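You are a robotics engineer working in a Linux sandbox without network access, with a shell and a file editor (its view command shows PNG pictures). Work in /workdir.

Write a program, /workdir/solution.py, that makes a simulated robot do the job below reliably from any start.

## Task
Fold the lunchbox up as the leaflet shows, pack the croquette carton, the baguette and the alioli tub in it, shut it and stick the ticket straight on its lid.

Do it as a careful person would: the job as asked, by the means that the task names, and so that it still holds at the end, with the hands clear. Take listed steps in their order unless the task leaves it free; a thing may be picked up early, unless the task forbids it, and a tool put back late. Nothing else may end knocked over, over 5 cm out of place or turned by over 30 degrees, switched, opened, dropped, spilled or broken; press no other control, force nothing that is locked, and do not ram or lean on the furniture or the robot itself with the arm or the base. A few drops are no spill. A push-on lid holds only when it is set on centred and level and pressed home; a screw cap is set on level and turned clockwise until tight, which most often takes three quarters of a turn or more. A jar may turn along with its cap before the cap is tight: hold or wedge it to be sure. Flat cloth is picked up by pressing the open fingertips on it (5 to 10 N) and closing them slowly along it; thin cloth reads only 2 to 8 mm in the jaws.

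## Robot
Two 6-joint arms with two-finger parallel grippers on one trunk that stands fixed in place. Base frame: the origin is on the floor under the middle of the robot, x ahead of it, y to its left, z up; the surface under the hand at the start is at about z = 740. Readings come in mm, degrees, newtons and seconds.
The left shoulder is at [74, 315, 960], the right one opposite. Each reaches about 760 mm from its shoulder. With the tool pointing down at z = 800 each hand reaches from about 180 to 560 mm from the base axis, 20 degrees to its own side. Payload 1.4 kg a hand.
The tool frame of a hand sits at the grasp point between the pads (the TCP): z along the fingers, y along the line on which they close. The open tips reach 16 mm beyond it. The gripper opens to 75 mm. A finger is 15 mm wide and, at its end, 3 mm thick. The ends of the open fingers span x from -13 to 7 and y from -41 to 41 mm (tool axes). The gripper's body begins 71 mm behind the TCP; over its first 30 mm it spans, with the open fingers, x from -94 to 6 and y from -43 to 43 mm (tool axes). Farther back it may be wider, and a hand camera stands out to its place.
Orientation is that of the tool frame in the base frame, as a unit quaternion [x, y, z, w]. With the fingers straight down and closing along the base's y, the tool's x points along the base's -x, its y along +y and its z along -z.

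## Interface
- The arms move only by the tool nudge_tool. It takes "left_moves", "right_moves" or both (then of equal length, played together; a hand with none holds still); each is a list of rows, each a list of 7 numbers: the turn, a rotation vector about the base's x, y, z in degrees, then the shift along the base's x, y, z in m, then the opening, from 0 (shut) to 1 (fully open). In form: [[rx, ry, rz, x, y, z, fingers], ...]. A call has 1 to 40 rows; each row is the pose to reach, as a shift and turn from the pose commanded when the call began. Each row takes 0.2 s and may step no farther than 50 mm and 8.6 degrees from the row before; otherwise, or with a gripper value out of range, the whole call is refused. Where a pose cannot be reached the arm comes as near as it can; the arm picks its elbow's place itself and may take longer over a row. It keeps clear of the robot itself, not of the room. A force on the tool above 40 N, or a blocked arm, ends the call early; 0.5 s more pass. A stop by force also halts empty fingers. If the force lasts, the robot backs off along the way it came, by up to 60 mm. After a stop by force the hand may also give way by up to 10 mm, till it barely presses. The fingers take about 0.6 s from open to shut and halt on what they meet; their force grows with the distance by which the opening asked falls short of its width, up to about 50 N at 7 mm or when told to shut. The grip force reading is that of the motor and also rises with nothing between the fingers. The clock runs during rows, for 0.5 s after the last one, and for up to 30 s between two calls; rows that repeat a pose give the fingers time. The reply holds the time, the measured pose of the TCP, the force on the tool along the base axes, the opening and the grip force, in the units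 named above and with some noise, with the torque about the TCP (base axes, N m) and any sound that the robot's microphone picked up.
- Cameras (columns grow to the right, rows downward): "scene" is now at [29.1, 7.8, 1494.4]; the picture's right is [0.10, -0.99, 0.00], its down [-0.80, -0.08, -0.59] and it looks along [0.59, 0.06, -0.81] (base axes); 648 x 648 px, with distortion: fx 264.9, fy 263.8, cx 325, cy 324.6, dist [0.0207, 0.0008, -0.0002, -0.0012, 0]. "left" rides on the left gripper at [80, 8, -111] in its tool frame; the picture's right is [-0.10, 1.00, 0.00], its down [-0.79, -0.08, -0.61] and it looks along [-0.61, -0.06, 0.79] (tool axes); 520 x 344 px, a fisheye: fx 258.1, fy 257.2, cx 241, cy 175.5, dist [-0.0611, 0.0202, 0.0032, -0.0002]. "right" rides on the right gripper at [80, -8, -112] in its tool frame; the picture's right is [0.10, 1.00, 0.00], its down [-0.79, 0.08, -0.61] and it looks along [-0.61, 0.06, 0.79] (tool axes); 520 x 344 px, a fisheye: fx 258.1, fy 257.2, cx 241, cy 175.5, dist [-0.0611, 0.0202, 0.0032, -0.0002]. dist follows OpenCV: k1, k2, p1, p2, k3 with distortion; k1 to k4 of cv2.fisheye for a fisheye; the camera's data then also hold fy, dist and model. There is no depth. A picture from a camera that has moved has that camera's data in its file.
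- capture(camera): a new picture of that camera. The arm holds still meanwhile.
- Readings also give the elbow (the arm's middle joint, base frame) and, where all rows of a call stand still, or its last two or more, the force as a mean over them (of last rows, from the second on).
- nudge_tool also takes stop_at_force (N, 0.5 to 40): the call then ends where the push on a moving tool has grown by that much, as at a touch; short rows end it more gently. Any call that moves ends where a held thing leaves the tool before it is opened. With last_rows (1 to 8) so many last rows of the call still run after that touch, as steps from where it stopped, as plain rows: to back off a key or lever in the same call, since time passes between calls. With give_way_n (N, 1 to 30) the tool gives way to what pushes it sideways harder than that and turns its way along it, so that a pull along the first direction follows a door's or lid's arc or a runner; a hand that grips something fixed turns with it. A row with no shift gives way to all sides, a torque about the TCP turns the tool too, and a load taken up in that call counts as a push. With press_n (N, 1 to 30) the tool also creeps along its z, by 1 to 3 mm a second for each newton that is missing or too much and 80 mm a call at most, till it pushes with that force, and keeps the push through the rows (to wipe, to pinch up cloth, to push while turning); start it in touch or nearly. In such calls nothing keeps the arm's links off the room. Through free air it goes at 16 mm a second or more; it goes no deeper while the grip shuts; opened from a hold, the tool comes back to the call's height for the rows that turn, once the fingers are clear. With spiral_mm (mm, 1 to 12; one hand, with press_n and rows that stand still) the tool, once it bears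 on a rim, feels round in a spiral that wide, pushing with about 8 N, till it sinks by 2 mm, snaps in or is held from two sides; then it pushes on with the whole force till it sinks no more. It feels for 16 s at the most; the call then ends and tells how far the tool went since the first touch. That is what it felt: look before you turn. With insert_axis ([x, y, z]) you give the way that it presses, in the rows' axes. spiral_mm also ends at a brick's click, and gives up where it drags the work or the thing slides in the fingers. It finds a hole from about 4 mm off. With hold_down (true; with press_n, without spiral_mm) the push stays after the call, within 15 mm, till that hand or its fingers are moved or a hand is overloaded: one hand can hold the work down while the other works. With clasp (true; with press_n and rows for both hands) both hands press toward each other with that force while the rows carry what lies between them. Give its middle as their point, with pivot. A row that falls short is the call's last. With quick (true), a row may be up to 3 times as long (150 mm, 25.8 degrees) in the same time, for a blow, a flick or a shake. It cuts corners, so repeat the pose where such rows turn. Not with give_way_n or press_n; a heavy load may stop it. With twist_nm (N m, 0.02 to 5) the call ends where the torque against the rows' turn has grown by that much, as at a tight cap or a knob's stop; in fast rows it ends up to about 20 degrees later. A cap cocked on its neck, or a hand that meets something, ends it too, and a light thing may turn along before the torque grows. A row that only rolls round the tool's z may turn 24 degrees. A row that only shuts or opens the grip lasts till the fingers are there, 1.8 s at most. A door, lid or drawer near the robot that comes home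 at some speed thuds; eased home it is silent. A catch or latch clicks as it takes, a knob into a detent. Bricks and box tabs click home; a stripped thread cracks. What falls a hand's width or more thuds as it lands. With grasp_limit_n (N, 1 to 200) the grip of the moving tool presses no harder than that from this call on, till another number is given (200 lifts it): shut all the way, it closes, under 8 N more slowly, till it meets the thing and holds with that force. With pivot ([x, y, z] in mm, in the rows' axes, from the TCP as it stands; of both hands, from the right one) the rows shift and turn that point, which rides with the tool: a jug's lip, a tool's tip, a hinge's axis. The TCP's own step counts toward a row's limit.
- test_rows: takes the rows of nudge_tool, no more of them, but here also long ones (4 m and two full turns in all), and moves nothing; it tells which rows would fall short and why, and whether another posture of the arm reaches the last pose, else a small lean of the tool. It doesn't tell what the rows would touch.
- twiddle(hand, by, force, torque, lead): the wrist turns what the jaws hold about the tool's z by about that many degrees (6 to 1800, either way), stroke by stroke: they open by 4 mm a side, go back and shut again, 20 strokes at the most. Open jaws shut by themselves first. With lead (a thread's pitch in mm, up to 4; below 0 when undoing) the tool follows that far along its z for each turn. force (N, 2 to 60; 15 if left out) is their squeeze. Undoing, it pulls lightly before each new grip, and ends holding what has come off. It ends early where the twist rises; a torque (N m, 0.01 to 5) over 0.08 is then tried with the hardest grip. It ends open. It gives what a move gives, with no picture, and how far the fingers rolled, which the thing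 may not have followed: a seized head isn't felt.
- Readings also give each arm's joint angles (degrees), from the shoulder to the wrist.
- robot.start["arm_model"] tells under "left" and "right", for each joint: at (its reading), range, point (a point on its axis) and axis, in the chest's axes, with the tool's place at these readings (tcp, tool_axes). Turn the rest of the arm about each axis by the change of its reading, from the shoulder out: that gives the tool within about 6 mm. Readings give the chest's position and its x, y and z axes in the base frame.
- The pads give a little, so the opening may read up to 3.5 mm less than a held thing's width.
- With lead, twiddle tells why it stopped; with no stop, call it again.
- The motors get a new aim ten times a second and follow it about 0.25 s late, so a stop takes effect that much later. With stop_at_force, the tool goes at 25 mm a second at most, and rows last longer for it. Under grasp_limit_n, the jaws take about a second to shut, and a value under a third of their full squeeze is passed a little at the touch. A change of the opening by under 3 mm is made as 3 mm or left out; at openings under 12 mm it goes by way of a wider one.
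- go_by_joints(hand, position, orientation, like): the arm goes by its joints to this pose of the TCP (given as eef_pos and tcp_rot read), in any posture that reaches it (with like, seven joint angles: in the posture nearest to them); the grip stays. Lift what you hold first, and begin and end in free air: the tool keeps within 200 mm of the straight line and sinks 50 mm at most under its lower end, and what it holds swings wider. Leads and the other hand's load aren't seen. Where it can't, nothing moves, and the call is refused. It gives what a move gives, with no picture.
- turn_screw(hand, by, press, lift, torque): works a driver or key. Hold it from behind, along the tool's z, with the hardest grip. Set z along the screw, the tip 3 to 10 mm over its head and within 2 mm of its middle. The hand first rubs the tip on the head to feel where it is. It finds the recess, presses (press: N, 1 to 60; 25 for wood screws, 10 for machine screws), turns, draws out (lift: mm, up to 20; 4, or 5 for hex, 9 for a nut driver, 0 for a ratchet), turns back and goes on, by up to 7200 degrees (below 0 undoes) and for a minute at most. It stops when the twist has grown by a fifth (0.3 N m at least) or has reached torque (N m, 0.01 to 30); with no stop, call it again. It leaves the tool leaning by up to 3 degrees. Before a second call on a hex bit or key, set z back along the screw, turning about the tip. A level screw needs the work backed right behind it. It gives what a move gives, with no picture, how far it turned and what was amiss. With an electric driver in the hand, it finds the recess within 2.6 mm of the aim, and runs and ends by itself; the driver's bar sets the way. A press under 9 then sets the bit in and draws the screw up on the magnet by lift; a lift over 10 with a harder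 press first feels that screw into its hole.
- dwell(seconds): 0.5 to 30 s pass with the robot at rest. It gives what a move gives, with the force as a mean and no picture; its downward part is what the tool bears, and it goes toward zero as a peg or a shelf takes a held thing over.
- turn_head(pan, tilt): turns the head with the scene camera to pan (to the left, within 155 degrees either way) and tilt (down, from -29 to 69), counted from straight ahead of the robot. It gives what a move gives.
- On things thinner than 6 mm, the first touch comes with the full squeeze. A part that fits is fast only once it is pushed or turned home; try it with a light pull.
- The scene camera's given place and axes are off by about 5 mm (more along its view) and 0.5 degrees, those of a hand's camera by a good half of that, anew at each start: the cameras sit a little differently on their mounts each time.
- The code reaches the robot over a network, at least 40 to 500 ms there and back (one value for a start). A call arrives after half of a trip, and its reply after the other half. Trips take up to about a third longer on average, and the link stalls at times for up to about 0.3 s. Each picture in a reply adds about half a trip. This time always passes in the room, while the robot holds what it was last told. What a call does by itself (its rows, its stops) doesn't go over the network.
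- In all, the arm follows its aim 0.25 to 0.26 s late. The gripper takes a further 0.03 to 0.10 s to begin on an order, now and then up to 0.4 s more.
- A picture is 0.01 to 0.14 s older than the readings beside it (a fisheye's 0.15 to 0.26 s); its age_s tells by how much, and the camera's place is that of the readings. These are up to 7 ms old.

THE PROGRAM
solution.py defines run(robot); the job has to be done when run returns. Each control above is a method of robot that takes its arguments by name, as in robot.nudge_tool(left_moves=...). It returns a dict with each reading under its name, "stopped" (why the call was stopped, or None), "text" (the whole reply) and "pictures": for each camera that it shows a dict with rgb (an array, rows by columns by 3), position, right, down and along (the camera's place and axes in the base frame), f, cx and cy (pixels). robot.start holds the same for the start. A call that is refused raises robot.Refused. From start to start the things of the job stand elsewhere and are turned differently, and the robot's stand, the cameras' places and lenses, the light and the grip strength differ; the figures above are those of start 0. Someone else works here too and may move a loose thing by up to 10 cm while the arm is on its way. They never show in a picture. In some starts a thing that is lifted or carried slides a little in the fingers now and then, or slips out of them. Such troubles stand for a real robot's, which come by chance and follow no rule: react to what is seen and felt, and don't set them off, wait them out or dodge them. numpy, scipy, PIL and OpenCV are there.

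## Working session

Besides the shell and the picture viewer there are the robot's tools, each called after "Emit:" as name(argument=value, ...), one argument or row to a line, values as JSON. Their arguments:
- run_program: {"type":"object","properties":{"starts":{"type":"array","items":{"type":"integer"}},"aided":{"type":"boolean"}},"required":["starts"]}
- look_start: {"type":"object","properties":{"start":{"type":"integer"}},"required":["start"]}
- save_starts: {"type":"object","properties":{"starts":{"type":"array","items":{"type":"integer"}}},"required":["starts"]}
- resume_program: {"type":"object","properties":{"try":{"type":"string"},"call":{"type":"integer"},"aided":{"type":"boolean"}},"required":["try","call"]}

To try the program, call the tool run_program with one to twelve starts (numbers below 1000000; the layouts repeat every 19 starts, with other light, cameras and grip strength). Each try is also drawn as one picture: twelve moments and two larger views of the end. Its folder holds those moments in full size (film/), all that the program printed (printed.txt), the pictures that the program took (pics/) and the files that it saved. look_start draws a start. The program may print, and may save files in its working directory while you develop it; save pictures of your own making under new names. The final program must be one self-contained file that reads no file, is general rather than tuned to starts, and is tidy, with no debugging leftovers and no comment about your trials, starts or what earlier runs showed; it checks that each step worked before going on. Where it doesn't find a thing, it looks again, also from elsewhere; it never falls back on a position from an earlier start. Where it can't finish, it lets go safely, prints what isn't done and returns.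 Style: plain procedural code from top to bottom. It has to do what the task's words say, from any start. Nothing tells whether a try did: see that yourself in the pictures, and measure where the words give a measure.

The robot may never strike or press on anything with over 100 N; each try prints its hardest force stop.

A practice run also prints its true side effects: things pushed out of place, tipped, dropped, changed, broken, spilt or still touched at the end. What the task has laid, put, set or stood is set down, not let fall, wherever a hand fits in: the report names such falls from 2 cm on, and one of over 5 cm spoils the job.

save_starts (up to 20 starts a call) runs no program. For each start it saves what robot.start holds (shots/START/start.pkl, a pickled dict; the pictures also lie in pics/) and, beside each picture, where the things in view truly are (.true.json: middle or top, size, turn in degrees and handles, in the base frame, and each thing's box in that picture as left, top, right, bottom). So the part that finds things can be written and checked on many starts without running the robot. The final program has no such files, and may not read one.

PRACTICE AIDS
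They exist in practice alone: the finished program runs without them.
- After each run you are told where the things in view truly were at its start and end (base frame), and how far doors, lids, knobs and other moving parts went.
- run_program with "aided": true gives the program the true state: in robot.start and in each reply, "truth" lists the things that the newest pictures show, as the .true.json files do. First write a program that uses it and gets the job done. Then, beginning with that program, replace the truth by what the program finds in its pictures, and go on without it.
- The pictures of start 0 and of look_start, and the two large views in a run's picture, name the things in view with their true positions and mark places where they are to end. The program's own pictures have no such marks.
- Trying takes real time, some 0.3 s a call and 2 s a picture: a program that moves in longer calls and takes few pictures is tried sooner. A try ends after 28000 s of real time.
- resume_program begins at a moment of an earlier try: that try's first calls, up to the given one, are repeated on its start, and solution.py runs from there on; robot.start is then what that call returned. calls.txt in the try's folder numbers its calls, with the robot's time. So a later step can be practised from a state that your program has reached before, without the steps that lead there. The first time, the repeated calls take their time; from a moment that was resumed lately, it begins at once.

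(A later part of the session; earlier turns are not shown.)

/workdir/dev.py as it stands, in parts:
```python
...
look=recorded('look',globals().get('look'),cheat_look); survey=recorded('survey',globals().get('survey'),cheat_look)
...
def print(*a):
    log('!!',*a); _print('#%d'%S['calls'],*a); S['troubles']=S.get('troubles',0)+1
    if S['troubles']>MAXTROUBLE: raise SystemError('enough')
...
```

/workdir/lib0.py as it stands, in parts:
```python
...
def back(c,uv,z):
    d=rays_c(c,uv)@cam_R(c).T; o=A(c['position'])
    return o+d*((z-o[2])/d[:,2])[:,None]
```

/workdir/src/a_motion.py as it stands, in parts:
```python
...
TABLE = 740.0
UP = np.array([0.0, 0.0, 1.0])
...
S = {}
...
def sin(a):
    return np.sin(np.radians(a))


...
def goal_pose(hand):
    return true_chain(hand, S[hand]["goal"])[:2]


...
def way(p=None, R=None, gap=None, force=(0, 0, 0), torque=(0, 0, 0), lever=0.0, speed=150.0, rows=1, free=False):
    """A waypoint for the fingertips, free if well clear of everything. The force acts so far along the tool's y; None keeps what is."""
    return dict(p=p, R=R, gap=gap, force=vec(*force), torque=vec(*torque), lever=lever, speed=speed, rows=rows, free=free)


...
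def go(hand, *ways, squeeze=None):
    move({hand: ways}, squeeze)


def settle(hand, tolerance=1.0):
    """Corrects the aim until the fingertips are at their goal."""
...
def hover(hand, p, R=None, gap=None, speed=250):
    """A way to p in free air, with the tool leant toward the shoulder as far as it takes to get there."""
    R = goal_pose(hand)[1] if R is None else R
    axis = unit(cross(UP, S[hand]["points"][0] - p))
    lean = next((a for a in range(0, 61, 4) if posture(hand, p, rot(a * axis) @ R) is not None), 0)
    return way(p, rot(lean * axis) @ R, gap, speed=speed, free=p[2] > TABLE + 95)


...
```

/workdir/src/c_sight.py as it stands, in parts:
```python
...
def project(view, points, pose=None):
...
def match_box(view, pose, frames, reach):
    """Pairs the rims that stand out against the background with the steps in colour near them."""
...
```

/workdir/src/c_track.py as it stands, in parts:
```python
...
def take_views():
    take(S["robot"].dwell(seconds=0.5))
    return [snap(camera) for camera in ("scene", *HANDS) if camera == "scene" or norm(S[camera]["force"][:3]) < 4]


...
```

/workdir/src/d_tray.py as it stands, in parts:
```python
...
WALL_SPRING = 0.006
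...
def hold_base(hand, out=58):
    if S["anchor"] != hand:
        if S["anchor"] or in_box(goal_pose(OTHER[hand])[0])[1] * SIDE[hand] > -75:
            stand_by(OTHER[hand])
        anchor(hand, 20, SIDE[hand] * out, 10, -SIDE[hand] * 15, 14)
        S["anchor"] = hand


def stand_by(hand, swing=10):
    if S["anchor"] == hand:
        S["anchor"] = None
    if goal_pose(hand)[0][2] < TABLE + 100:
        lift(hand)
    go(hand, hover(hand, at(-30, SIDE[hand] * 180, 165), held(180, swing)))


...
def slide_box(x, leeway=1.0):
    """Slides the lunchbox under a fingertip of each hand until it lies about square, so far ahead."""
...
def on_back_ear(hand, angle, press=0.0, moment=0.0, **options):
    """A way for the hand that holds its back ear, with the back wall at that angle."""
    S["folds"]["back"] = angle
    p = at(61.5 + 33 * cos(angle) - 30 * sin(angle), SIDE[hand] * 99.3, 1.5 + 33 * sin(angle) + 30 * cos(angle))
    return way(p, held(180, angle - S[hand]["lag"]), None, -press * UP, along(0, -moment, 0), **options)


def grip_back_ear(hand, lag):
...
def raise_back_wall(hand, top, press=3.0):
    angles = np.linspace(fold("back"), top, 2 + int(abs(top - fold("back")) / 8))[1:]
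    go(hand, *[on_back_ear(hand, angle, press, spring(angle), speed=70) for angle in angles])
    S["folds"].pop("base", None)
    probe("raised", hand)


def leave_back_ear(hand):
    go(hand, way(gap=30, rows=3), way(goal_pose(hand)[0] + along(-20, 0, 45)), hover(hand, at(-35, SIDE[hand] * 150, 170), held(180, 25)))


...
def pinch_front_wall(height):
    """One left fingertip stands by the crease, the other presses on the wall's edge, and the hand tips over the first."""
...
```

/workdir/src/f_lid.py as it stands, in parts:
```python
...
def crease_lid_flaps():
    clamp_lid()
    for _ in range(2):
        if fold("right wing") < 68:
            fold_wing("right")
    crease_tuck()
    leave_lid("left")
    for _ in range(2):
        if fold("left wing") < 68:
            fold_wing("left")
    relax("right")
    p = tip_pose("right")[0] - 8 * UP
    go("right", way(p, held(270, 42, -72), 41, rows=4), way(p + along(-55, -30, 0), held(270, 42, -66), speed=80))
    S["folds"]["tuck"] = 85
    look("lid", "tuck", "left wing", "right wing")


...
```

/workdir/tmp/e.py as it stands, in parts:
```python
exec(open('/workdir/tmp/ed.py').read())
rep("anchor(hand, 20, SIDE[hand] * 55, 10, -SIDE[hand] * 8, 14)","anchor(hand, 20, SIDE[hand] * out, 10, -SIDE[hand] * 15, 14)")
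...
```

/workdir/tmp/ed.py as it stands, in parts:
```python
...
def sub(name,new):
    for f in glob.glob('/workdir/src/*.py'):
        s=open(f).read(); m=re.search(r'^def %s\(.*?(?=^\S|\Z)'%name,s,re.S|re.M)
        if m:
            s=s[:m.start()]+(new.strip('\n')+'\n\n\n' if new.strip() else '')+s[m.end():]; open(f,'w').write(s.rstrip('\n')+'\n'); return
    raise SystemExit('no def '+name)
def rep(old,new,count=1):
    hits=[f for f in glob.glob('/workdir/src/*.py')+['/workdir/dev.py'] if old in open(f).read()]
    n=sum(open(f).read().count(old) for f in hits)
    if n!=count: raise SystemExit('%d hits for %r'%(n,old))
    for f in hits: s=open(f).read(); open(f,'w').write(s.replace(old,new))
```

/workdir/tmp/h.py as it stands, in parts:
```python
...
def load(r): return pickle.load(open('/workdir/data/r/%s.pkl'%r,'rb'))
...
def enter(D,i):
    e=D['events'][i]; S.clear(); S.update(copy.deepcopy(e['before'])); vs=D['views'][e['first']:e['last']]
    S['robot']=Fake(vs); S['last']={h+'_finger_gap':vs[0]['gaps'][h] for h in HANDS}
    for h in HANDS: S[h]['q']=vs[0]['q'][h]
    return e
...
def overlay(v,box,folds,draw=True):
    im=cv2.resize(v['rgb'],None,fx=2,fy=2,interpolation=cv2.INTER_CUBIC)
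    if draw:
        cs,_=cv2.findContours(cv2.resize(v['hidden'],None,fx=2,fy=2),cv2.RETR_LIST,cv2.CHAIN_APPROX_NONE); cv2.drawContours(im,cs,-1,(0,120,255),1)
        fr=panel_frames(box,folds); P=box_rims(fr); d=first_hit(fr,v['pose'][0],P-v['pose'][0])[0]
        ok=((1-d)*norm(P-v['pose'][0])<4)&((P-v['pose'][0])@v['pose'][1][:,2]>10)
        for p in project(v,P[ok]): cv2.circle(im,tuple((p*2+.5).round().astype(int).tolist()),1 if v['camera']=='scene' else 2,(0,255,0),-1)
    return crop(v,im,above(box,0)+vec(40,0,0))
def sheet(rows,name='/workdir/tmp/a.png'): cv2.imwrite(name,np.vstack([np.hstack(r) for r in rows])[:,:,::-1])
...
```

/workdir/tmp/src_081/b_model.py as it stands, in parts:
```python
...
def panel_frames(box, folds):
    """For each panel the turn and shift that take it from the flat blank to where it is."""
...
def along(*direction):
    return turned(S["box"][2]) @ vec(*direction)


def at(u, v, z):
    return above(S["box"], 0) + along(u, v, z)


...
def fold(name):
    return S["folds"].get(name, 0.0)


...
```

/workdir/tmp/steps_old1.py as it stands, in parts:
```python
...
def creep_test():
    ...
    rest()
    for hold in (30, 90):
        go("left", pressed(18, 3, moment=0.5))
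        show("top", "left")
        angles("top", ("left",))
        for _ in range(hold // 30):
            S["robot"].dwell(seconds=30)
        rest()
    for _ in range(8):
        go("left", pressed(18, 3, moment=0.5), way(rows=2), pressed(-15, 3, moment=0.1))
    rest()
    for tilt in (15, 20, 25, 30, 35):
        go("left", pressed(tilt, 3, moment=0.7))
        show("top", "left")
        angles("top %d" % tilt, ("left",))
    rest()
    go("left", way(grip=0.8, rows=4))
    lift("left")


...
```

```bash
cd /workdir && cat src/d_tray.py
```

```text
# ---------------------------------------------------------------- folding the tray
# A crease springs back by almost half, so ears are folded right over, and walls are held until the sides lock them.

WALL_SPRING = 0.006


def land(hand, p, R, gap, height=110):
    go(hand, hover(hand, p + height * UP, R, gap), way(p + 12 * UP, R, speed=120))
    settle(hand)
    go(hand, way(p, speed=15))


def anchor(hand, u, v, swing, tilt, press):
    """Holds the lunchbox down with the fingertips."""
    R, place = held(180, swing, tilt), (u, v, 3.7 + 4 * sin(swing))
    go(hand, hover(hand, at(*place) + 100 * UP, R, 10), squeeze=200)
    look()
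    go(hand, way(at(*place) + 12 * UP, R, speed=120), way(at(*place), speed=20), way(force=-press * UP, rows=3))
    S["folds"].pop("base", None)
    probe("anchored", hand)


def hold_base(hand, out=58):
    if S["anchor"] != hand:
        if S["anchor"] or in_box(goal_pose(OTHER[hand])[0])[1] * SIDE[hand] > -75:
            stand_by(OTHER[hand])
        anchor(hand, 20, SIDE[hand] * out, 10, -SIDE[hand] * 15, 14)
        S["anchor"] = hand


def stand_by(hand, swing=10):
    if S["anchor"] == hand:
        S["anchor"] = None
    if goal_pose(hand)[0][2] < TABLE + 100:
        lift(hand)
    go(hand, hover(hand, at(-30, SIDE[hand] * 180, 165), held(180, swing)))


def grip_card(hand):
    go(hand, way(gap=0, rows=5), squeeze=200)
    probe("gripped", hand)
    require(0.9 < gap_of(hand) < 7, "the " + hand + " hand missed the card")


def slide_spot(hand):
    """Where a fingertip slides the lunchbox. The farther out that is, the better the box turns with the hands."""
    v = SIDE[hand] * (135 if fold(hand + " outer") < 12 and fold(hand + " top") < 12 else 70)
    if max(fold("left back ear"), fold("right back ear")) > 30:
        return -10 if fold("front") < 30 else 10, v
    u = np.clip((325 - S["box"][0] + v * sin(S["box"][2])) / cos(S["box"][2]), 0, 105)
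    return max(u, 80) if u > 48 else u, v


def slide_box(x, leeway=1.0):
    """Slides the lunchbox under a fingertip of each hand until it lies about square, so far ahead."""
    def over(hand, height, force=(0, 0, 0), **options):
        return dict(hover(hand, at(*spots[hand], height), held(180, swing, -SIDE[hand] * 6), 0), force=vec(*force), **options)

    goal = vec(x, 0, 0) + S["station"]
    for _ in range(5):
        if np.all(np.abs(S["box"] - goal) < leeway * vec(10, 16, 5)):
            return
        swing = 0 if fold("back") < 10 else 14 if fold("back") < 50 else 25
        spots = {hand: slide_spot(hand) for hand in HANDS}
        if S["anchor"]:
            lift(S["anchor"])
        move({hand: [over(hand, 120)] for hand in HANDS}, 200)
        look()
        move({hand: [over(hand, 14, speed=120), over(hand, 3, speed=15), over(hand, 3, -6 * UP, rows=3)] for hand in HANDS})
        S["anchor"] = None
        S["folds"].pop("base", None)
        spots = {hand: in_box(tip_pose(hand)[0])[:2] for hand in HANDS}
        start, pulls = S["box"], {}
        ways = {hand: [] for hand in HANDS}
        for k in (0.25, 0.5, 0.75, 1):
            S["box"] = start + (goal - start) * k
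            for hand in HANDS:
                pulls[hand] = 1.8 * unit(over(hand, 3)["p"] - tip_pose(hand)[0])
                ways[hand].append(over(hand, 3, pulls[hand] - 6 * UP, speed=50))
        for _ in range(3):
            move({hand: w + w[-1:] for hand, w in ways.items()})
            for hand in HANDS:
                pulls[hand] = pulls[hand] + np.clip(0.15 * (goal_pose(hand)[0] - tip_pose(hand)[0]), -2, 2) * (1, 1, 0)
                ways[hand] = [over(hand, 3, pulls[hand] - 6 * UP)]
        probe("slid", *HANDS)
        move({hand: [over(hand, 3, -5 * UP, rows=2), over(hand, 18, speed=50), over(hand, 130)] for hand in HANDS})
        look(leeway=120)
    require(np.all(np.abs(S["box"] - goal) < (leeway + 0.5) * vec(10, 16, 5)), "the lunchbox would not slide into place")


def find_edge(hand, w):
    """Lands beside a flat flap and slides the fingertip along the table against its edge."""
    inward = along(0, -SIDE[hand], 0)
    land(hand, w["p"] - 10 * inward, w["R"], 75)
    push = 7 * inward - 2 * UP
    brace(OTHER[hand], goal_pose(OTHER[hand])[0], -2 * inward - (22 + S[OTHER[hand]]["force"][2]) * UP)
    go(hand, way(force=-3 * UP, rows=2), way(w["p"], force=push, speed=20), way(force=push, rows=2))
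    probe("edge", hand)


def get_under_edge(hand, w):
    """Lets the flap that was lifted by its edge spring back, and takes the fingertip down beside it again."""
    outward = along(0, SIDE[hand], 0)
    p = w["p"] + 14 * outward
    go(hand, way(goal_pose(hand)[0] + 12 * UP + 10 * outward), way(p + 50 * UP, w["R"]), way(p + 8 * UP, speed=80), way(p, speed=20))


def fingertip(hand, u, out, height, push=0.0, press=0.0, gap=75, lean=6, swing=0, finger=1, **options):
    """A way for the outer (1) or inner (-1) fingertip, so far out on the hand's own side of the box."""
    s = SIDE[hand]
    R, lever = held(180, swing, -s * lean), finger * s * gap / 2
    return way(at(u, s * out, height) - lever * R[:, 1], R, gap, along(0, -s * push, -press), lever=lever, **options)


def fold_back_ear(hand):
    def on_ear(angle, radius, push=0.0, below=0.0, speed=35, **options):
        S["folds"][hand + " back ear"] = angle
        off = 3.0 * (angle > 80)
        height = radius * sin(angle) - 2 * off * min(0, cos(angle)) - below
        return fingertip(hand, 88, 99.8 + radius * cos(angle) + off * sin(angle), height, push, speed=speed, **options)

    slide_box(325)
    go(hand, hover(hand, at(0, SIDE[hand] * 190, 150), held(180), 75))
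    anchor(OTHER[hand], 85, -SIDE[hand] * 63, 0, SIDE[hand] * 8, 18)
    if fold(hand + " back ear") < 12:
        find_edge(hand, on_ear(0, 54.7))
        go(hand, *[on_ear(angle, 56.7, push, speed=100) for angle, push in ((10, 7), (25, 7), (40, 6.5), (52, 5.5))])
        probe("lifted", hand)
    get_under_edge(hand, on_ear(17, 57, below=14))
    go(hand, *[on_ear(angle, 57, push, 14) for angle, push in ((19, 2), (26, 4), (38, 3.5), (50, 2.5), (65, 1.5), (80, 1))])
    probe("up", hand)
    go(hand, on_ear(100, 42, 0.5, gap=60, lean=12), on_ear(125, 40, 0.5, press=0.5, gap=40, lean=20),
       on_ear(150, 40, 0.5, press=2, gap=30, lean=26), on_ear(175, 40, press=7, gap=25, lean=28))
    probe("flat", hand)
    go(hand, on_ear(140, 40, gap=30, lean=24), way(on_ear(103, 90, gap=40, lean=15)["p"], speed=100))
    S["folds"][hand + " back ear"] = 92
    lift(OTHER[hand])
    look(hand + " back ear", leeway=120)


def on_back_ear(hand, angle, press=0.0, moment=0.0, **options):
    """A way for the hand that holds its back ear, with the back wall at that angle."""
    S["folds"]["back"] = angle
    p = at(61.5 + 33 * cos(angle) - 30 * sin(angle), SIDE[hand] * 99.3, 1.5 + 33 * sin(angle) + 30 * cos(angle))
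    return way(p, held(180, angle - S[hand]["lag"]), None, -press * UP, along(0, -moment, 0), **options)


def grip_back_ear(hand, lag):
    S[hand]["lag"] = lag
    w = on_back_ear(hand, fold("back"), speed=60)
    go(hand, hover(hand, w["p"] - 90 * w["R"][:, 2], w["R"], 45), way(w["p"] - 40 * w["R"][:, 2], w["R"]))
    settle(hand)
    go(hand, w)
    grip_card(hand)


def spring(angle):
    """The moment with which a wall's crease resists while it is first folded that far."""
    return WALL_SPRING * (angle - max(0.36 * angle, 0.55 * (angle - 8)))


def raise_back_wall(hand, top, press=3.0):
    angles = np.linspace(fold("back"), top, 2 + int(abs(top - fold("back")) / 8))[1:]
    go(hand, *[on_back_ear(hand, angle, press, spring(angle), speed=70) for angle in angles])
    S["folds"].pop("base", None)
    probe("raised", hand)


def leave_back_ear(hand):
    go(hand, way(gap=30, rows=3), way(goal_pose(hand)[0] + along(-20, 0, 45)), hover(hand, at(-35, SIDE[hand] * 150, 170), held(180, 25)))


def crease_back_wall():
    slide_box(325)
    stand_by("left", 25)
    grip_back_ear("right", 4)
    raise_back_wall("right", 58)
    grip_back_ear("left", 36)
    S["box"] = vec(400, 0, 0) + S["station"]
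    move({hand: [on_back_ear(hand, 58, 2, 0.1, speed=70)] for hand in HANDS})
    probe("carried", "left")
    leave_back_ear("right")
    raise_back_wall("left", 90)
    go("left", *[on_back_ear("left", angle, 2, WALL_SPRING * (angle - 40), speed=70) for angle in range(82, 37, -11)])
    leave_back_ear("left")
    look("back")


def pinch_front_wall(height):
    """One left fingertip stands by the crease, the other presses on the wall's edge, and the hand tips over the first."""
    def standing(tilt, width, gap=None, **options):
        turn = swing * max(0, tilt - 10) / (top - 10)
        R = held(90, turn, -tilt)
        return way(foot - width / 2 * R[:, 1] + 4 * sin(turn) * UP, R, gap, -19 * UP, lever=width / 2, **options)

    rest = fold("front")
    inset, flat = 7 + 63 * (1 - cos(rest)), rest < 5
    foot = at(inset - 61.5, 84, 3)
    start, top, swing = (-1.5, 24, 0) if flat else (0.5, 38, 10 if rest < 15 else 24)
    w = standing(start, 75, rows=4)
    land("left", w["p"], w["R"], 75, height)
    go("left", w)
    go("left", standing(start, 70 if rest < 30 else 60, 0, rows=6), squeeze=12 if flat else 8)
    probe("pinched", "left")
    require(gap_of("left") > (50 if rest < 30 else 8), "the fingers missed the front wall's edge")
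    width, (p, R) = gap_of("left") + 2, tip_pose("left")
    foot[:2] += 0.7 * (p + width / 2 * R[:, 1] - foot)[:2]
    tilts = [tilt for tilt in (-0.5, 0.5, 1.5, 3, 5, 7.5, *np.arange(11, top, 4.5), top) if flat or tilt >= 5]
    for low, high, squeeze in ((-5, 13, 12 if flat else 8), (13, 25, 8), (25, 90, 6)):
        ways = [standing(tilt, min(gap_of("left") + 2, width - inset * (1 - cos(tilt + rest + 8) / cos(rest + 8)))) for tilt in tilts if low < tilt <= high]
        if ways:
            go("left", *ways, squeeze=squeeze)
            probe("tipped", "left")
    if rest > 30 or rest > 15 and gap_of("left") < 48:
        go("left", standing(top, 12, rows=5), squeeze=12)
        for squeeze in (18, 26, 34):
            if squeeze == 18 or gap_of("left") > 10:
                go("left", standing(top + 3, 12, rows=4), squeeze=squeeze)
        probe("over", "left")
        go("left", standing(30, 40, 40, speed=60), standing(8, 65, 65, speed=60), squeeze=200)
        S["folds"]["front"] = 70
    elif gap_of("left") > (48 if rest > 15 else 54):
        S["folds"]["front"] = 8 if flat else 20 if rest < 15 else 36
    relax("left")
    p = tip_pose("left")[0]
    go("left", way(p + 3 * UP, gap=75, rows=3), way(p + along(-3, 0, 27), held(90, 5, 10), speed=80),
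       way(above(p, 45 + 45 * sin(fold("front")))), squeeze=200)


def crease_front_wall():
    """Raises the front wall pinch by pinch, until the closing fingers can fold it right over."""
    slide_box(400, 1.6)
    stand_by("right")
    for count in range(8):
        if fold("front") > 30:
            hold_base("right", 80)
        pinch_front_wall(45 + 45 * sin(fold("front")) if count else 110)
        rest = fold("front")
        look(*["front"] * int(rest > 30))
        if rest < 30:
            S["folds"]["front"] = rest
        if fold("front") > 60:
            return


def fold_front_ear(hand):
    s = SIDE[hand]
    R = held(180 - 80 * s, 10)

    def on_ear(angle, radius, gap, behind=20):
        S["folds"][hand + " front ear"] = max(0, angle)
        wall = -61.5 - 60 * cos(fold("front")) * np.interp(angle, (10, 120), (1, 0.2))
        p = at(wall + radius * sin(angle) - 8 * cos(angle) - gap / 2, s * (99.8 + radius * cos(angle) + behind),
               np.interp(angle, (20, 80), (33, 45)))
        return way(p, R, gap, 1.5 * along(cos(angle), -s * sin(angle), 0), speed=45)

    slide_box(368, 1.6)
    hold_base(OTHER[hand])
    p = on_ear(-25, 30, 0)["p"]
    go(hand, hover(hand, p + 82 * UP, R, 0), way(p + 37 * UP, R))
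    settle(hand)
    go(hand, way(p, speed=60), on_ear(10, 30, 0), on_ear(35, 30, 22), on_ear(60, 30, 40),
       on_ear(90, 30, 48, 17), on_ear(120, 30, 48, 12), on_ear(140, 38, 44, 6))
    probe("swept", hand)
    p = at(-60, s * 72, 45)
    go(hand, way(p + along(6, 0, 0), gap=26, rows=2), way(p, gap=0, rows=5), squeeze=25)
    probe("clamped", hand)
    S["folds"][hand + " front ear"] = 88
    go(hand, way(p + along(8, 0, 0), gap=38, rows=3), way(p + along(10, s * 10, 35), speed=80),
       way(p + along(10, s * 60, 70), held(180 - 50 * s, 10)), squeeze=200)
    look(hand + " front ear", "front")


def on_side(hand, outer, curl, length, push=0.0, press=0.0, u=0, below=0.0, speed=45, **options):
    """A way for a fingertip so far along the inner wall, which is curled by so much against the outer wall."""
    S["folds"].update({hand + " outer": outer, hand + " top": curl / 2, hand + " inner": curl / 2})
    lengths, angles = vec(63.1, 6.8, length, 1.5), outer + vec(0, curl / 2, curl, curl - 90)
    return fingertip(hand, u, 103.2 + lengths @ cos(angles), 1.5 + lengths @ sin(angles) - below, push, press, speed=speed, **options)


def crease_side(hand):
    def on_wall(*place, **options):
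        return on_side(hand, *place, u=-4, **options)

    slide_box(368, 2)
    hold_base(OTHER[hand])
    go(hand, hover(hand, at(-4, SIDE[hand] * 210, 140), held(180), 75))
    if fold(hand + " outer") + curl_of(hand) < 14:
        find_edge(hand, on_wall(0, 0, 59.2))
        go(hand, *[on_wall(outer, curl, 60, push + S["attempt"]) for outer, curl, push in ((2, 8, 7), (4, 18, 7.5), (6, 30, 7.5), (8, 40, 7), (9, 50, 6), (10, 58, 5))])
        probe("lifted", hand)
        brace(OTHER[hand], at(0, 0, 0))
    get_under_edge(hand, on_wall(0, 17, 61.2, below=15))
    go(hand, *[on_wall(outer, curl, 61.2, push, below=15, lean=lean) for outer, curl, push, lean in (
        (0, 20, 2, 6), (1, 30, 3.5, 8), (5, 42, 3.5, 12), (12, 48, 3.5, 16), (22, 50, 3, 16), (35, 50, 3, 12), (50, 46, 2.5, 6))])
    probe("up", hand)
    go(hand, on_wall(64, 44, 45, 2), on_wall(76, 44, 42, 2))
    probe("up", hand)
    go(hand, on_wall(55, 30, 50, speed=100), on_wall(38, 20, 61, speed=100), way(on_wall(38, 20, 61)["p"] + along(0, SIDE[hand] * 10, 50)))
    look(hand + " outer", hand + " top")


def hold_walls():
    """The right hand stands the back wall up; the left palm presses the front ear down, and its fingers clamp both left ears."""
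    def on_front_ear(angle, press=0.0, height=0.0, **options):
        S["folds"]["front"] = angle
        R, wall = held(180, 51), turned(S["box"][2]) @ rot([0, angle - 90, 0])
        palm, force = R @ (PALM - TIP), wall @ vec(0.2 * press, 0, -press)
        return way(at(-61.5, 99.8, 1.5 + height) + wall @ vec(18, 0, 60) - palm, R, None, force, cross(palm, force) / 1000, **options)

    slide_box(372, 2)
    stand_by("right", 30)
    stand_by("left", 30)
    look("back", "front")
    if fold("back") < 30:
        grip_back_ear("right", fold("back") - 8)
        raise_back_wall("right", 55)
        leave_back_ear("right")
        S["folds"]["back"] = 36
        look("back")
    grip_back_ear("right", 36)
    raise_back_wall("right", 89, 6)
    w = on_front_ear(fold("front"), height=10)
    go("left", hover("left", w["p"] + along(-20, 0, 95), w["R"], 30), way(w["p"] + along(-10, 0, 55), w["R"]))
    look("front")
    rest = fold("front")
    w = on_front_ear(rest, height=10, speed=60)
    settle("left")
    go("left", w)
    settle("left")
    go("left", on_front_ear(rest, 3, speed=15), *[on_front_ear(angle, 7, speed=12) for angle in np.linspace(rest, 90, 4)], on_front_ear(90, 7, rows=3))
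    go("left", dict(on_front_ear(90, 7, rows=5), gap=0), squeeze=200)
    probe("tight", "left")
    require(0.9 < gap_of("left") < 7, "the left hand missed the ears")
    S["box"] = vec(398 + S["station"][0], 0, 0)
    move({"left": [on_front_ear(90, 1, speed=40), on_front_ear(90, 5, rows=3)], "right": [on_back_ear("right", 89, 1, speed=40)]})
    probe("carried", *HANDS)
    leave_back_ear("right")


def astride_side(hand, outer, curl, length, push, press, gap, lean=0, **options):
    swing = np.interp(curl, (140, 165), (42, 48))
    return on_side(hand, outer, curl, length, push, press, 20, gap=gap, lean=lean, swing=swing, finger=-1, **options)


def roll_side(hand):
    """Stands the outer wall up and rolls the inner wall over the ears."""
    look(hand + " outer", hand + " top", hand + " inner")
    outer, curl = fold(hand + " outer"), curl_of(hand)
    w = astride_side(hand, outer, curl, 26, 0, 0, 0, 18)
    p = w["p"] + along(0, SIDE[hand] * 42, 0)
    go(hand, hover(hand, p + 70 * UP, w["R"], 0), way(p, w["R"], speed=100))
    settle(hand)
    for outer, least, *rest in ((55, 20, 28, 1, 0, 0, 18), (72, 28, 30, 1.5, 0, 0, 14), (88, 40, 32, 2, 1, 20, 8), (90, 65, 33, 1, 2, 45, 3),
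                                (90, 90, 34, 0, 3, 60), (90, 115, 35, 0, 4, 54), (90, 140, 36, 0, 4, 38), (90, 150, 44, 0, 3, 36), (90, 158, 52, 0, 3, 32)):
        follow(hand, astride_side(hand, outer, max(curl, least), *rest))
        probe("roll %d" % least, hand)


def latched(hand):
    return fold(hand + " outer") > 74 and curl_of(hand) > 145


def latch_side(hand):
    """Squeezes the rolled side flat, presses it down with the palm until its tabs click home, and tells whether it holds."""
    def pressing(press, gap):
        return way(gap=gap, force=-press * UP, torque=cross(w["R"] @ (PALM - TIP), -press * UP) / 1000, rows=4)

    w, clicks = dict(astride_side(hand, 90, 180, 48, 0, 1, 10, rows=3), gap=0), S["clicks"]
    go(hand, *[astride_side(hand, 90, curl, 50, 0, 2, gap, rows=2) for curl, gap in ((164, 26), (170, 20), (175, 15), (180, 10))], squeeze=200)
    for _ in range(4):
        go(hand, w, way(force=-UP, rows=2))
        probe("squeezed", hand)
        if gap_of(hand) < 11:
            break
        go(hand, pressing(3, gap_of(hand) + 4))
    flat = 5 < gap_of(hand) < 14
    if flat:
        go(hand, dict(pressing(4, 0), p=w["p"] - 4 * UP), pressing(14, 0), squeeze=8)
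    probe("pressed", hand)
    for press in (16, 20, 24):
        if flat and (press == 16 or S["clicks"] == clicks):
            go(hand, pressing(press, 0), pressing(press, 13))
            probe("eased", hand)
            go(hand, dict(pressing(12, 13), rows=1), pressing(12, 0), pressing(press, 0), squeeze=22)
            probe("pressed", hand)
    relax(hand)
    go(hand, way(gap=30, rows=3), way(w["p"] + along(-25, 0, 75)), squeeze=200)
    look(hand + " outer", hand + " inner")
    if not latched(hand):
        return False
    p = at(-12, SIDE[hand] * 97.5, 68)
    go(hand, way(p + 20 * UP, held(180, 22), 0), way(p + 5 * UP))
    settle(hand)
    go(hand, way(p, speed=15), way(force=-12 * UP, rows=2), way(force=-28 * UP, rows=4))
    probe("tip press", hand)
    go(hand, way(rows=3), way(p + along(-15, 0, 40), held(180, 25)))
    look(hand + " outer")
    return latched(hand)


def let_go(hand, gap, *shifts):
    relax(hand)
    p = tip_pose(hand)[0]
    go(hand, way(gap=gap, rows=3), *[way(p + along(*shift), speed=100) for shift in shifts], squeeze=200)


def hold_right_side():
    p = at(-5, -99.8, 30)
    go("right", hover("right", p + along(-10, 0, 70), held(180, 30), 38), way(p, speed=60), way(gap=0, rows=4), way(force=-6 * UP, rows=2), squeeze=30)


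def close_side(hand):
    """Rolls and latches a side, up to three times while the other hand keeps its hold."""
    for _ in range(3):
        roll_side(hand)
        if latch_side(hand):
            final = {hand + " " + name: angle for name, angle in (("outer", 90), ("top", 93), ("inner", 87), ("front ear", 90), ("back ear", 90))}
            S["folds"].update(final, base=0, front=89, back=89)
            S["locked"] += [*final, "base", "front", "back"]
            return
        print("the " + hand + " side sprang open")
        stand_by(hand, 30)


def close_right_side():
    hold_walls()
    close_side("right")


def close_left_side():
    hold_right_side()
    if goal_pose("left")[0][2] < TABLE + 60:
        let_go("left", 30, (-15, 0, 40), (-25, 0, 100))
    stand_by("left", 30)
    close_side("left")
    let_go("right", 38, (-10, 0, 80))
    move({hand: [hover(hand, at(-60, SIDE[hand] * 200, 200), held(180, 20))] for hand in HANDS})
    look()
```

```bash
cd /workdir && export OMP_NUM_THREADS=1 && cat tmp/h.py tmp/ed.py && python3 - <<'E'
exec(open('tmp/ed.py').read())
rep('np.interp(angle, (20, 80), (33, 45)))','np.interp(angle, (20, 80), (63 * sin(fold("front")) - 15, 45)))')
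E
```

```text
import glob,pickle,copy,sys,time
_s=''.join(open(f).read() for f in sorted(glob.glob('/workdir/src/*.py')))
exec(compile(_s,'src','exec'))
def probe(*a): pass
np.set_printoptions(precision=1,suppress=True,linewidth=200)
def load(r): return pickle.load(open('/workdir/data/r/%s.pkl'%r,'rb'))
class Fake:
    class Refused(Exception): pass
    def __init__(s,vs): s.vs=vs
    def capture(s,camera):
        v=next(v for v in s.vs if v['camera']==camera); p=dict(v['pic']); p['rgb']=cv2.imdecode(p['rgb'],1); return dict(pictures={camera:p})
def enter(D,i):
    e=D['events'][i]; S.clear(); S.update(copy.deepcopy(e['before'])); vs=D['views'][e['first']:e['last']]
    S['robot']=Fake(vs); S['last']={h+'_finger_gap':vs[0]['gaps'][h] for h in HANDS}
    for h in HANDS: S[h]['q']=vs[0]['q'][h]
    return e
def crop(v,im,centre,size=400):
    if v['camera']=='scene':
        c=project(v,centre[None])[0].round().astype(int); return cv2.getRectSubPix(im,(480,344),tuple(map(float,c*2)))
    return cv2.resize(im,None,fx=.5,fy=.5,interpolation=cv2.INTER_AREA)[::-1,::-1]
def overlay(v,box,folds,draw=True):
    im=cv2.resize(v['rgb'],None,fx=2,fy=2,interpolation=cv2.INTER_CUBIC)
    if draw:
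        cs,_=cv2.findContours(cv2.resize(v['hidden'],None,fx=2,fy=2),cv2.RETR_LIST,cv2.CHAIN_APPROX_NONE); cv2.drawContours(im,cs,-1,(0,120,255),1)
        fr=panel_frames(box,folds); P=box_rims(fr); d=first_hit(fr,v['pose'][0],P-v['pose'][0])[0]
        ok=((1-d)*norm(P-v['pose'][0])<4)&((P-v['pose'][0])@v['pose'][1][:,2]>10)
        for p in project(v,P[ok]): cv2.circle(im,tuple((p*2+.5).round().astype(int).tolist()),1 if v['camera']=='scene' else 2,(0,255,0),-1)
    return crop(v,im,above(box,0)+vec(40,0,0))
def sheet(rows,name='/workdir/tmp/a.png'): cv2.imwrite(name,np.vstack([np.hstack(r) for r in rows])[:,:,::-1])
Fake.dwell=lambda s,**k:None
def take(r): pass
import json
def enter_start(n):
    st=pickle.load(open('/workdir/shots/%d/start.pkl'%n,'rb'))
    class R:
        start=st
        def capture(s,camera): return dict(pictures={camera:st['pictures'][camera]})
    S.clear(); setup(R()); d={}
    for f in glob.glob('/workdir/shots/%d/pics/*.true.json'%n):
        T=json.load(open(f)); d.update({t['name']:t for t in (T if isinstance(T,list) else T['things'])})
    return d
def plan_rgb(v,low,high,h,step):
    return np.dstack([plan_view(dict(v,c=v['rgb'][:,:,k].astype(float)),'c',low,high,h,step)[0] for k in range(3)]).astype(np.uint8)[::-1,::-1].copy()
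import re,glob
def sub(name,new):
    for f in glob.glob('/workdir/src/*.py'):
        s=open(f).read(); m=re.search(r'^def %s\(.*?(?=^\S|\Z)'%name,s,re.S|re.M)
        if m:
            s=s[:m.start()]+(new.strip('\n')+'\n\n\n' if new.strip() else '')+s[m.end():]; open(f,'w').write(s.rstrip('\n')+'\n'); return
    raise SystemExit('no def '+name)
def rep(old,new,count=1):
    hits=[f for f in glob.glob('/workdir/src/*.py')+['/workdir/dev.py'] if old in open(f).read()]
    n=sum(open(f).read().count(old) for f in hits)
    if n!=count: raise SystemExit('%d hits for %r'%(n,old))
    for f in hits: s=open(f).read(); open(f,'w').write(s.replace(old,new))
```

```bash
cd /workdir && export OMP_NUM_THREADS=1 && cat > tmp/t20.py <<'E'
exec(open('tmp/h.py').read())
rows=[]
for r,i in (('089_38',30),('089_43',23),('089_43',26)):
    D=load(r); e=enter(D,i); t=e['truth']; vs=take_views()
    print(r,i,S['box'],t['box'],{k:round(v) for k,v in t['folds'].items() if k in('base','back','lid','front','tuck')},{k:round(v) for k,v in S['folds'].items() if k in('base','back','lid','front','tuck')},{k:round(v) for k,v in e['after']['folds'].items() if k in('base','back','lid','front','tuck')})
    for v in vs:
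        m=match_box(v,v['pose'],panel_frames(e['after']['box'],e['after']['folds']),3); print(v['camera'],m['shown'],len(m['index']))
    rows.append([overlay(v,e['after']['box'],e['after']['folds']) for v in vs[:2]])
sheet(rows)
E
python3 tmp/t20.py
```

```text
089_38 30 [377.2  40.1  -0.4] [379.   38.4  -0.5] {'base': 0} {'back': 89, 'front': 71} {'back': 88, 'front': 71}
scene 146 63
left 127 89
089_43 23 [372.9  -0.6  -0.2] [371.7  -3.6   1.3] {'base': 0} {'back': 89, 'front': 69} {'back': 89, 'front': 65}
scene 125 34
left 152 102
089_43 26 [369.6  -3.5   1.2] [371.7  -4.2   0.8] {'base': 0} {'back': 89, 'front': 69} {'back': 87, 'front': 70}
scene 155 153
left 144 89
```

View /workdir/tmp/a.png

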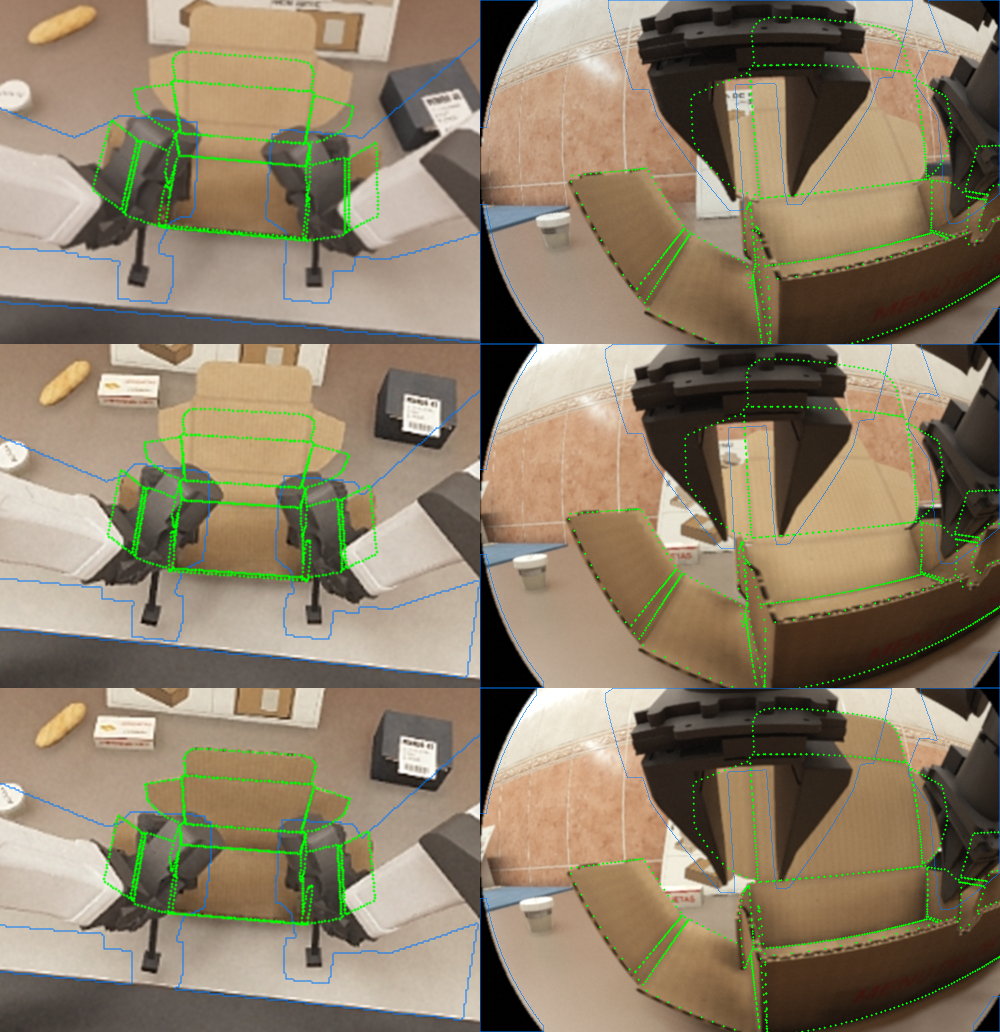

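```bash
cd /workdir && export OMP_NUM_THREADS=1 && python3 - <<'E'
exec(open('tmp/ed.py').read())
rep('''    go("left", *[on_back_ear("left", angle, 2, WALL_SPRING * (angle - 40), speed=70) for angle in range(82, 37, -11)])
    leave_back_ear("left")
    look("back")
''','''    lower_back_wall("left")
''')
rep('''def crease_back_wall():''','''def lower_back_wall(hand):
    """Eases the back wall down to where it rests; let go from higher up, the lid would tip the box back."""
    go(hand, *[on_back_ear(hand, angle, 2, WALL_SPRING * (angle - 40), speed=70) for angle in np.arange(38, fold("back"), 11)[::-1]])
    leave_back_ear(hand)
    look("back")


def crease_back_wall():''')
rep('''    if fold("back") < 30:
        grip_back_ear("right", fold("back") - 8)
        raise_back_wall("right", 55)
        leave_back_ear("right")
        S["folds"]["back"] = 36
        look("back")
''','''    for _ in range(2):
        if fold("back") - fold("base") < 28:
            S["folds"]["back"] = max(0, fold("back") - fold("base"))
            grip_back_ear("right", fold("back") - 4)
            raise_back_wall("right", 48)
            lower_back_wall("right")
''')
E
python3 tmp/lg.py '089_start44' 7 70 'look|!!|pinched|over|>>|survey' | cut -c1-130;  python3 tmp/lg.py '089_start58' 20 30 | cut -c1-150; python3 tmp/lg.py '089_start*' 20 3 'inhand|spot' | cut -c1-150
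```

```text
## 089_start44
pinched #203 l [-92,85,1]e[-3,1,-1] r0F[-2,0,22] g 69.1 |
look e16 #211 [393,1,0] moved [1,1,0] q0.86 | ERR [0,0,0] back37 front8
pinched #219 l [-93,84,3]e[-4,0,-1] r0F[-1,0,22] g 64.8 | [1,0,0] back.
look e17 #228 [396,0,0] moved [3,-1,0] q0.87 | ERR [0,0,0] back36 front19
pinched #236 l [-89,85,2]e[-4,0,-1] r0F[-2,0,23] g 71.3 | front14 back.
look e18 #245 [399,0,-1] moved [3,0,-1] q0.88 | ERR [0,0,0] back35 front28
pinched #253 l [-83,84,2]e[-1,0,-1] r0F[0,0,22] g 61.2 | [-6,-2,-4] front.
over #258 l [-52,84,3]e[2,0,-5] r2F[-6,0,19] g 0.4 | [-9,-3,-3] front10
look e19 #265 [390,-3,-5] moved [-8,-3,-4] q0.89 | ERR [0,0,0] LBE93
pinched #273 l [-93,84,3]e[-4,0,-1] r1F[-2,1,23] g 66.2 | LBE.
look e20 #282 [392,-3,-5] moved [1,0,0] q0.89 | ERR [-1,0,0] front20 LBE93
pinched #290 l [-88,84,2]e[-2,0,-1] r0F[-1,-2,22] g 65.2 | [-10,7,-2] front. LBE.
over #295 l [-54,87,3]e[4,3,-6] r5F[-9,1,22] g 0.0 | [-16,8,-3] back31 front10 LBE100
look e21 #302 [377,5,-7] moved [-15,8,-2] q0.88 | ERR [0,0,0] LBE93
pinched #310 l [-93,84,3]e[-4,0,-1] r0F[-1,1,23] g 69.8 | [-1,1,0] LBE.
look e22 #319 [379,5,-7] moved [2,0,0] q0.87 | ERR [0,0,0] front20 LBE94
pinched #327 l [-88,84,2]e[-3,0,-1] r1F[1,0,22] g 64.1 | [-11,9,-2] front. LBE.
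over #332 l [-52,85,4]e[6,1,-5] r4F[-9,0,22] g 0.0 | [-15,9,-2] back16 front10
look e23 #339 [365,14,-9] moved [-14,9,-2] q0.89 | ERR [0,0,0] back27 LBE94
!! crease the front wall: it did not take
survey e24 #352 [365,14,-9] q0.91 | ERR [0,0,0]
look e25 #357 [364,14,-9] moved [0,1,0] q0.88 | ERR [-1,0,0]
look e26 #366 [407,0,-2] moved [1,0,-2] q0.88 | ERR [0,0,0]
pinched #372 l [-91,83,2]e[-3,-1,-1] r0F[-3,1,23] g 69.8 | back. LBE.
look e27 #381 [409,-1,-2] moved [2,-1,0] q0.85 | ERR [0,0,0] back27 front20 LBE93
pinched #389 l [-89,84,2]e[-4,0,-1] r0F[-2,-1,21] g 73.4 | [-1,1,0] front13 back. LBE.
look e28 #398 [411,-1,-3] moved [2,0,-1] q0.86 | ERR [-1,0,0] back28 front28 LBE93
pinched #406 l [-84,84,2]e[-2,0,-1] r0F[0,0,23] g 58.7 | [-16,2,-5] front. LBE.
over #411 l [-48,82,3]e[8,-2,-6] r5F[-8,0,22] g 0.0 | [-19,2,-4] back24 front10 LBE97
look e29 #418 [393,1,-7] moved [-18,2,-4] q0.87 | ERR [0,0,0] LBE94
pinched #426 l [-93,83,2]e[-4,-1,-1] r1F[-3,0,23] g 67.7 | [0,1,0] LBE.
look e30 #435 [395,1,-7] moved [2,0,0] q0.84 | ERR [0,0,0] front21 LBE94
pinched #442 l [-88,85,2]e[-2,1,-1] r0F[1,0,21] g 64.4 | [-13,11,-2] back28 front. LBE.
over #447 l [-48,88,3]e[10,4,-6] r4F[-10,1,22] g 0.0 | [-19,12,-2] back9 front11 LBE83
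look e31 #454 [377,12,-10] moved [-18,11,-2] q0.86 | ERR [0,0,0] front-4 left back ear+11 back20 front7 LBE93
pinched #462 l [-95,83,3]e[-6,-1,0] r1F[-2,0,23] g 68.8 | [-2,2,0] front11 LBE82 back.
>> #466 stopped in row 3 (left hand): the held thing left the tool; the commanded pose is now the measured one
look e32 #473 [378,14,-10] moved [1,2,0] q0.85 | ERR [0,0,0] left back ear+11 back19 front21 LBE93
pinched #481 l [-87,85,3]e[-2,1,0] r0F[-1,1,20] g 53.3 | [-11,8,-1] LBE82 front.
over #486 l [-58,86,3]e[3,1,-6] r1F[-4,0,19] g 0.0 | [-13,8,0] back16 front11
look e33 #493 [365,22,-10] moved [-13,8,0] q0.86 | ERR [-1,-1,0] left back ear+13 LBE.
>> #494 left hand out of reach: row 5 (row 5: the arm would meet the robot's body; short by 4.0 mm and 2.0 degrees)
!! crease the front wall: a hand fell short of its place
>> #502 left hand out of reach: row 2 (row 2: the arm would meet the robot's body; short by 4.0 mm and 1.0 degrees)
survey e34 #511 [365,21,-10] q0.91 | ERR [-1,-1,0] LBE80
look e35 #516 [365,22,-10] moved [0,1,0] q0.92 | ERR [-1,0,0]
look e36 #525 [404,2,-1] moved [-2,2,-1] q0.87 | ERR [0,0,0] back19
pinched #534 l [-91,84,2]e[-2,0,-1] r0F[-3,0,21] g 70.6 | back.
look e37 #543 [408,0,-1] moved [4,-2,0] q0.86 | ERR [0,-1,0] back20 front21
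pinched #551 l [-90,85,2]e[-4,1,-1] r0F[-2,1,23] g 70.9 | [-1,2,-2] front15 back.
look e38 #560 [410,1,-3] moved [2,1,-2] q0.87 | ERR [0,-1,0] back20 front31
look e39 #565 [410,2,-3] moved [0,1,0] q0.87 | ERR [0,0,0]
pinched #572 l [-84,83,3]e[-8,-1,0] r2F[-5,0,21] g 72.4 | [1,0,0] front24 RBE94
over #577 l [-55,83,3]e[-4,0,-5] r3F[-11,-2,21] g 4.3 | [2,0,0] front126
look e40 #583 [410,2,-3] moved [1,0,0] q0.77 | ERR [-2,0,0] front67 RBE.
## 089_start58
===== 20 stick the ticket on #924
match #925 s tic 0.57 [386,-59,1]
things e83 #927 s1.09 tic[373,-418,-12] err[1,1,-1] z75 t0
spot e84 #930 r1.04 tic[372,-420,-10] err[0,-1,0] z75 t0
gripped #939 r [-76,-413,82]e[1,2,7] r2F[-1,2,2] g 0.4 | LI85 LT94 lid91 RI86 RT94
peeled #940 r [-71,-414,153]e[2,0,1] r0F[0,0,-2] g 0.4 |
look e85 #946 [402,3,3] q0.89 LW89 RW87 tuck90
in box tic[6,-21] y-2 z146 t38
inhand e86 #947 s0.00 s0.92 [2,-5]
lower #952 r [-19,-21,130]e[-1,1,0] r0F[1,0,0] g 0.4 | RW.
lower #953 r [-19,-22,112]e[-1,0,0] r0F[0,0,2] g 0.4 |
lower #954 r [-18,-22,99]e[0,0,0] r0F[-1,0,2] g 0.4 |
lower #955 r [-20,-21,90]e[0,1,0] r0F[0,0,2] g 0.4 |
lower #960 r [-23,-23,79]e[-1,-1,-1] r0F[-1,-2,2] g 0.4 |
lower #965 r [-22,-21,74]e[1,0,1] r0F[-1,-1,3] g 0.4 | lid88
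dab #967 l [20,-19,67]e[-2,2,1] r1F[1,-1,9] g 17.6 |
back #968 r [-51,-30,78]e[-1,2,-1] r0F[2,0,-2] g 15.2 | lid91
dab #971 l [1,-17,65]e[-1,3,-1] r1F[1,-1,9] g 17.6 |
dab #973 l [-20,-16,65]e[-2,4,-2] r1F[0,0,8] g 17.6 |
dab #975 l [-24,-15,65]e[0,5,-2] r1F[-1,0,7] g 17.6 |
look e87 #981 [402,2,3] moved [0,-1,0] q0.94 RW87
in box tic[4,-22] y7 z64 t2
match #982 s tic 1.08 [407,-20,9]
## 089_start38
spot e77 #901 r1.03 tic[502,-265,19] err[-2,1,0] z75 t0
inhand e79 #917 s0.33 s0.85 [1,1]
## 089_start39
spot e80 #890 r1.04 tic[378,-409,-11] err[0,0,-1] z75 t0
inhand e82 #909 s0.32 s0.89 [2,-2]
## 089_start43
spot e76 #913 r1.05 tic[597,-290,-8] err[-4,0,0] z75 t0
inhand e78 #932 s0.52 s0.86 [2,-2]
## 089_start44
spot e102 #1241 r1.07 tic[404,-450,-22] err[-1,0,1] z75 t0
inhand e104 #1258 s0.00 s0.91 [2,-3]
## 089_start53
spot e88 #974 r1.06 tic[565,-432,-17] err[0,2,1] z75 t0
inhand e90 #991 s0.55 s0.88 [1,0]
## 089_start55
spot e78 #945 r1.03 tic[446,-406,38] err[3,0,1] z75 t0
inhand e80 #961 s0.14 s0.90 [2,-2]
## 089_start58
spot e84 #930 r1.04 tic[372,-420,-10] err[0,-1,0] z75 t0
inhand e86 #947 s0.00 s0.92 [2,-5]
## 089_start62
spot e77 #902 r1.06 tic[600,-300,-7] err[-4,0,1] z75 t0
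inhand e79 #920 s0.55 s0.88 [2,-3]
```

```bash
cd /workdir && export OMP_NUM_THREADS=1 && python3 - <<'E'
exec(open('tmp/ed.py').read())
sub('land','''
def land(hand, p, R, height=110, approach=12 * UP):
    go(hand, hover(hand, p + height * UP, R, 75), way(p + approach, R, speed=120))
    settle(hand)
    go(hand, way(p, speed=15))
''')
rep('land(hand, w["p"] - 10 * inward, w["R"], 75)','land(hand, w["p"] - 10 * inward, w["R"])')
rep('def pinch_front_wall(height):','def pinch_front_wall():')
rep('land("left", w["p"], w["R"], 75, height)','land("left", w["p"], w["R"], min(110, goal_pose("left")[0][2] - TABLE), along(7 - inset, 0, 12 + 63 * sin(rest)))')
rep('''    slide_box(400, 1.6)
    stand_by("right")
    for count in range(8):
        if fold("front") > 30:
            hold_base("right", 80)
        pinch_front_wall(45 + 45 * sin(fold("front")) if count else 110)
''','''    for _ in range(8):
        slide_box(400, 1.6)
        if fold("front") > 30:
            hold_base("right", 80)
        else:
            stand_by("right")
        pinch_front_wall()
''')
E
cat > tmp/t20.py <<'E'
exec(open('tmp/h.py').read())
rows=[]
for r,i in (('089_58',85),('089_38',78)):
    D=load(r); e=enter(D,i); t=e['truth']; vs=take_views()
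    c=project(vs[0],at(0,-20,150)[None])[0]
    rows.append([cv2.resize(cv2.getRectSubPix(vs[0]['rgb'],(86,86),tuple(map(float,c))),None,fx=4,fy=4,interpolation=cv2.INTER_CUBIC)]+[v['rgb'][::-1,::-1] for v in vs[1:]])
sheet(rows)
E
python3 tmp/t20.py
```

```text
(no output)
```

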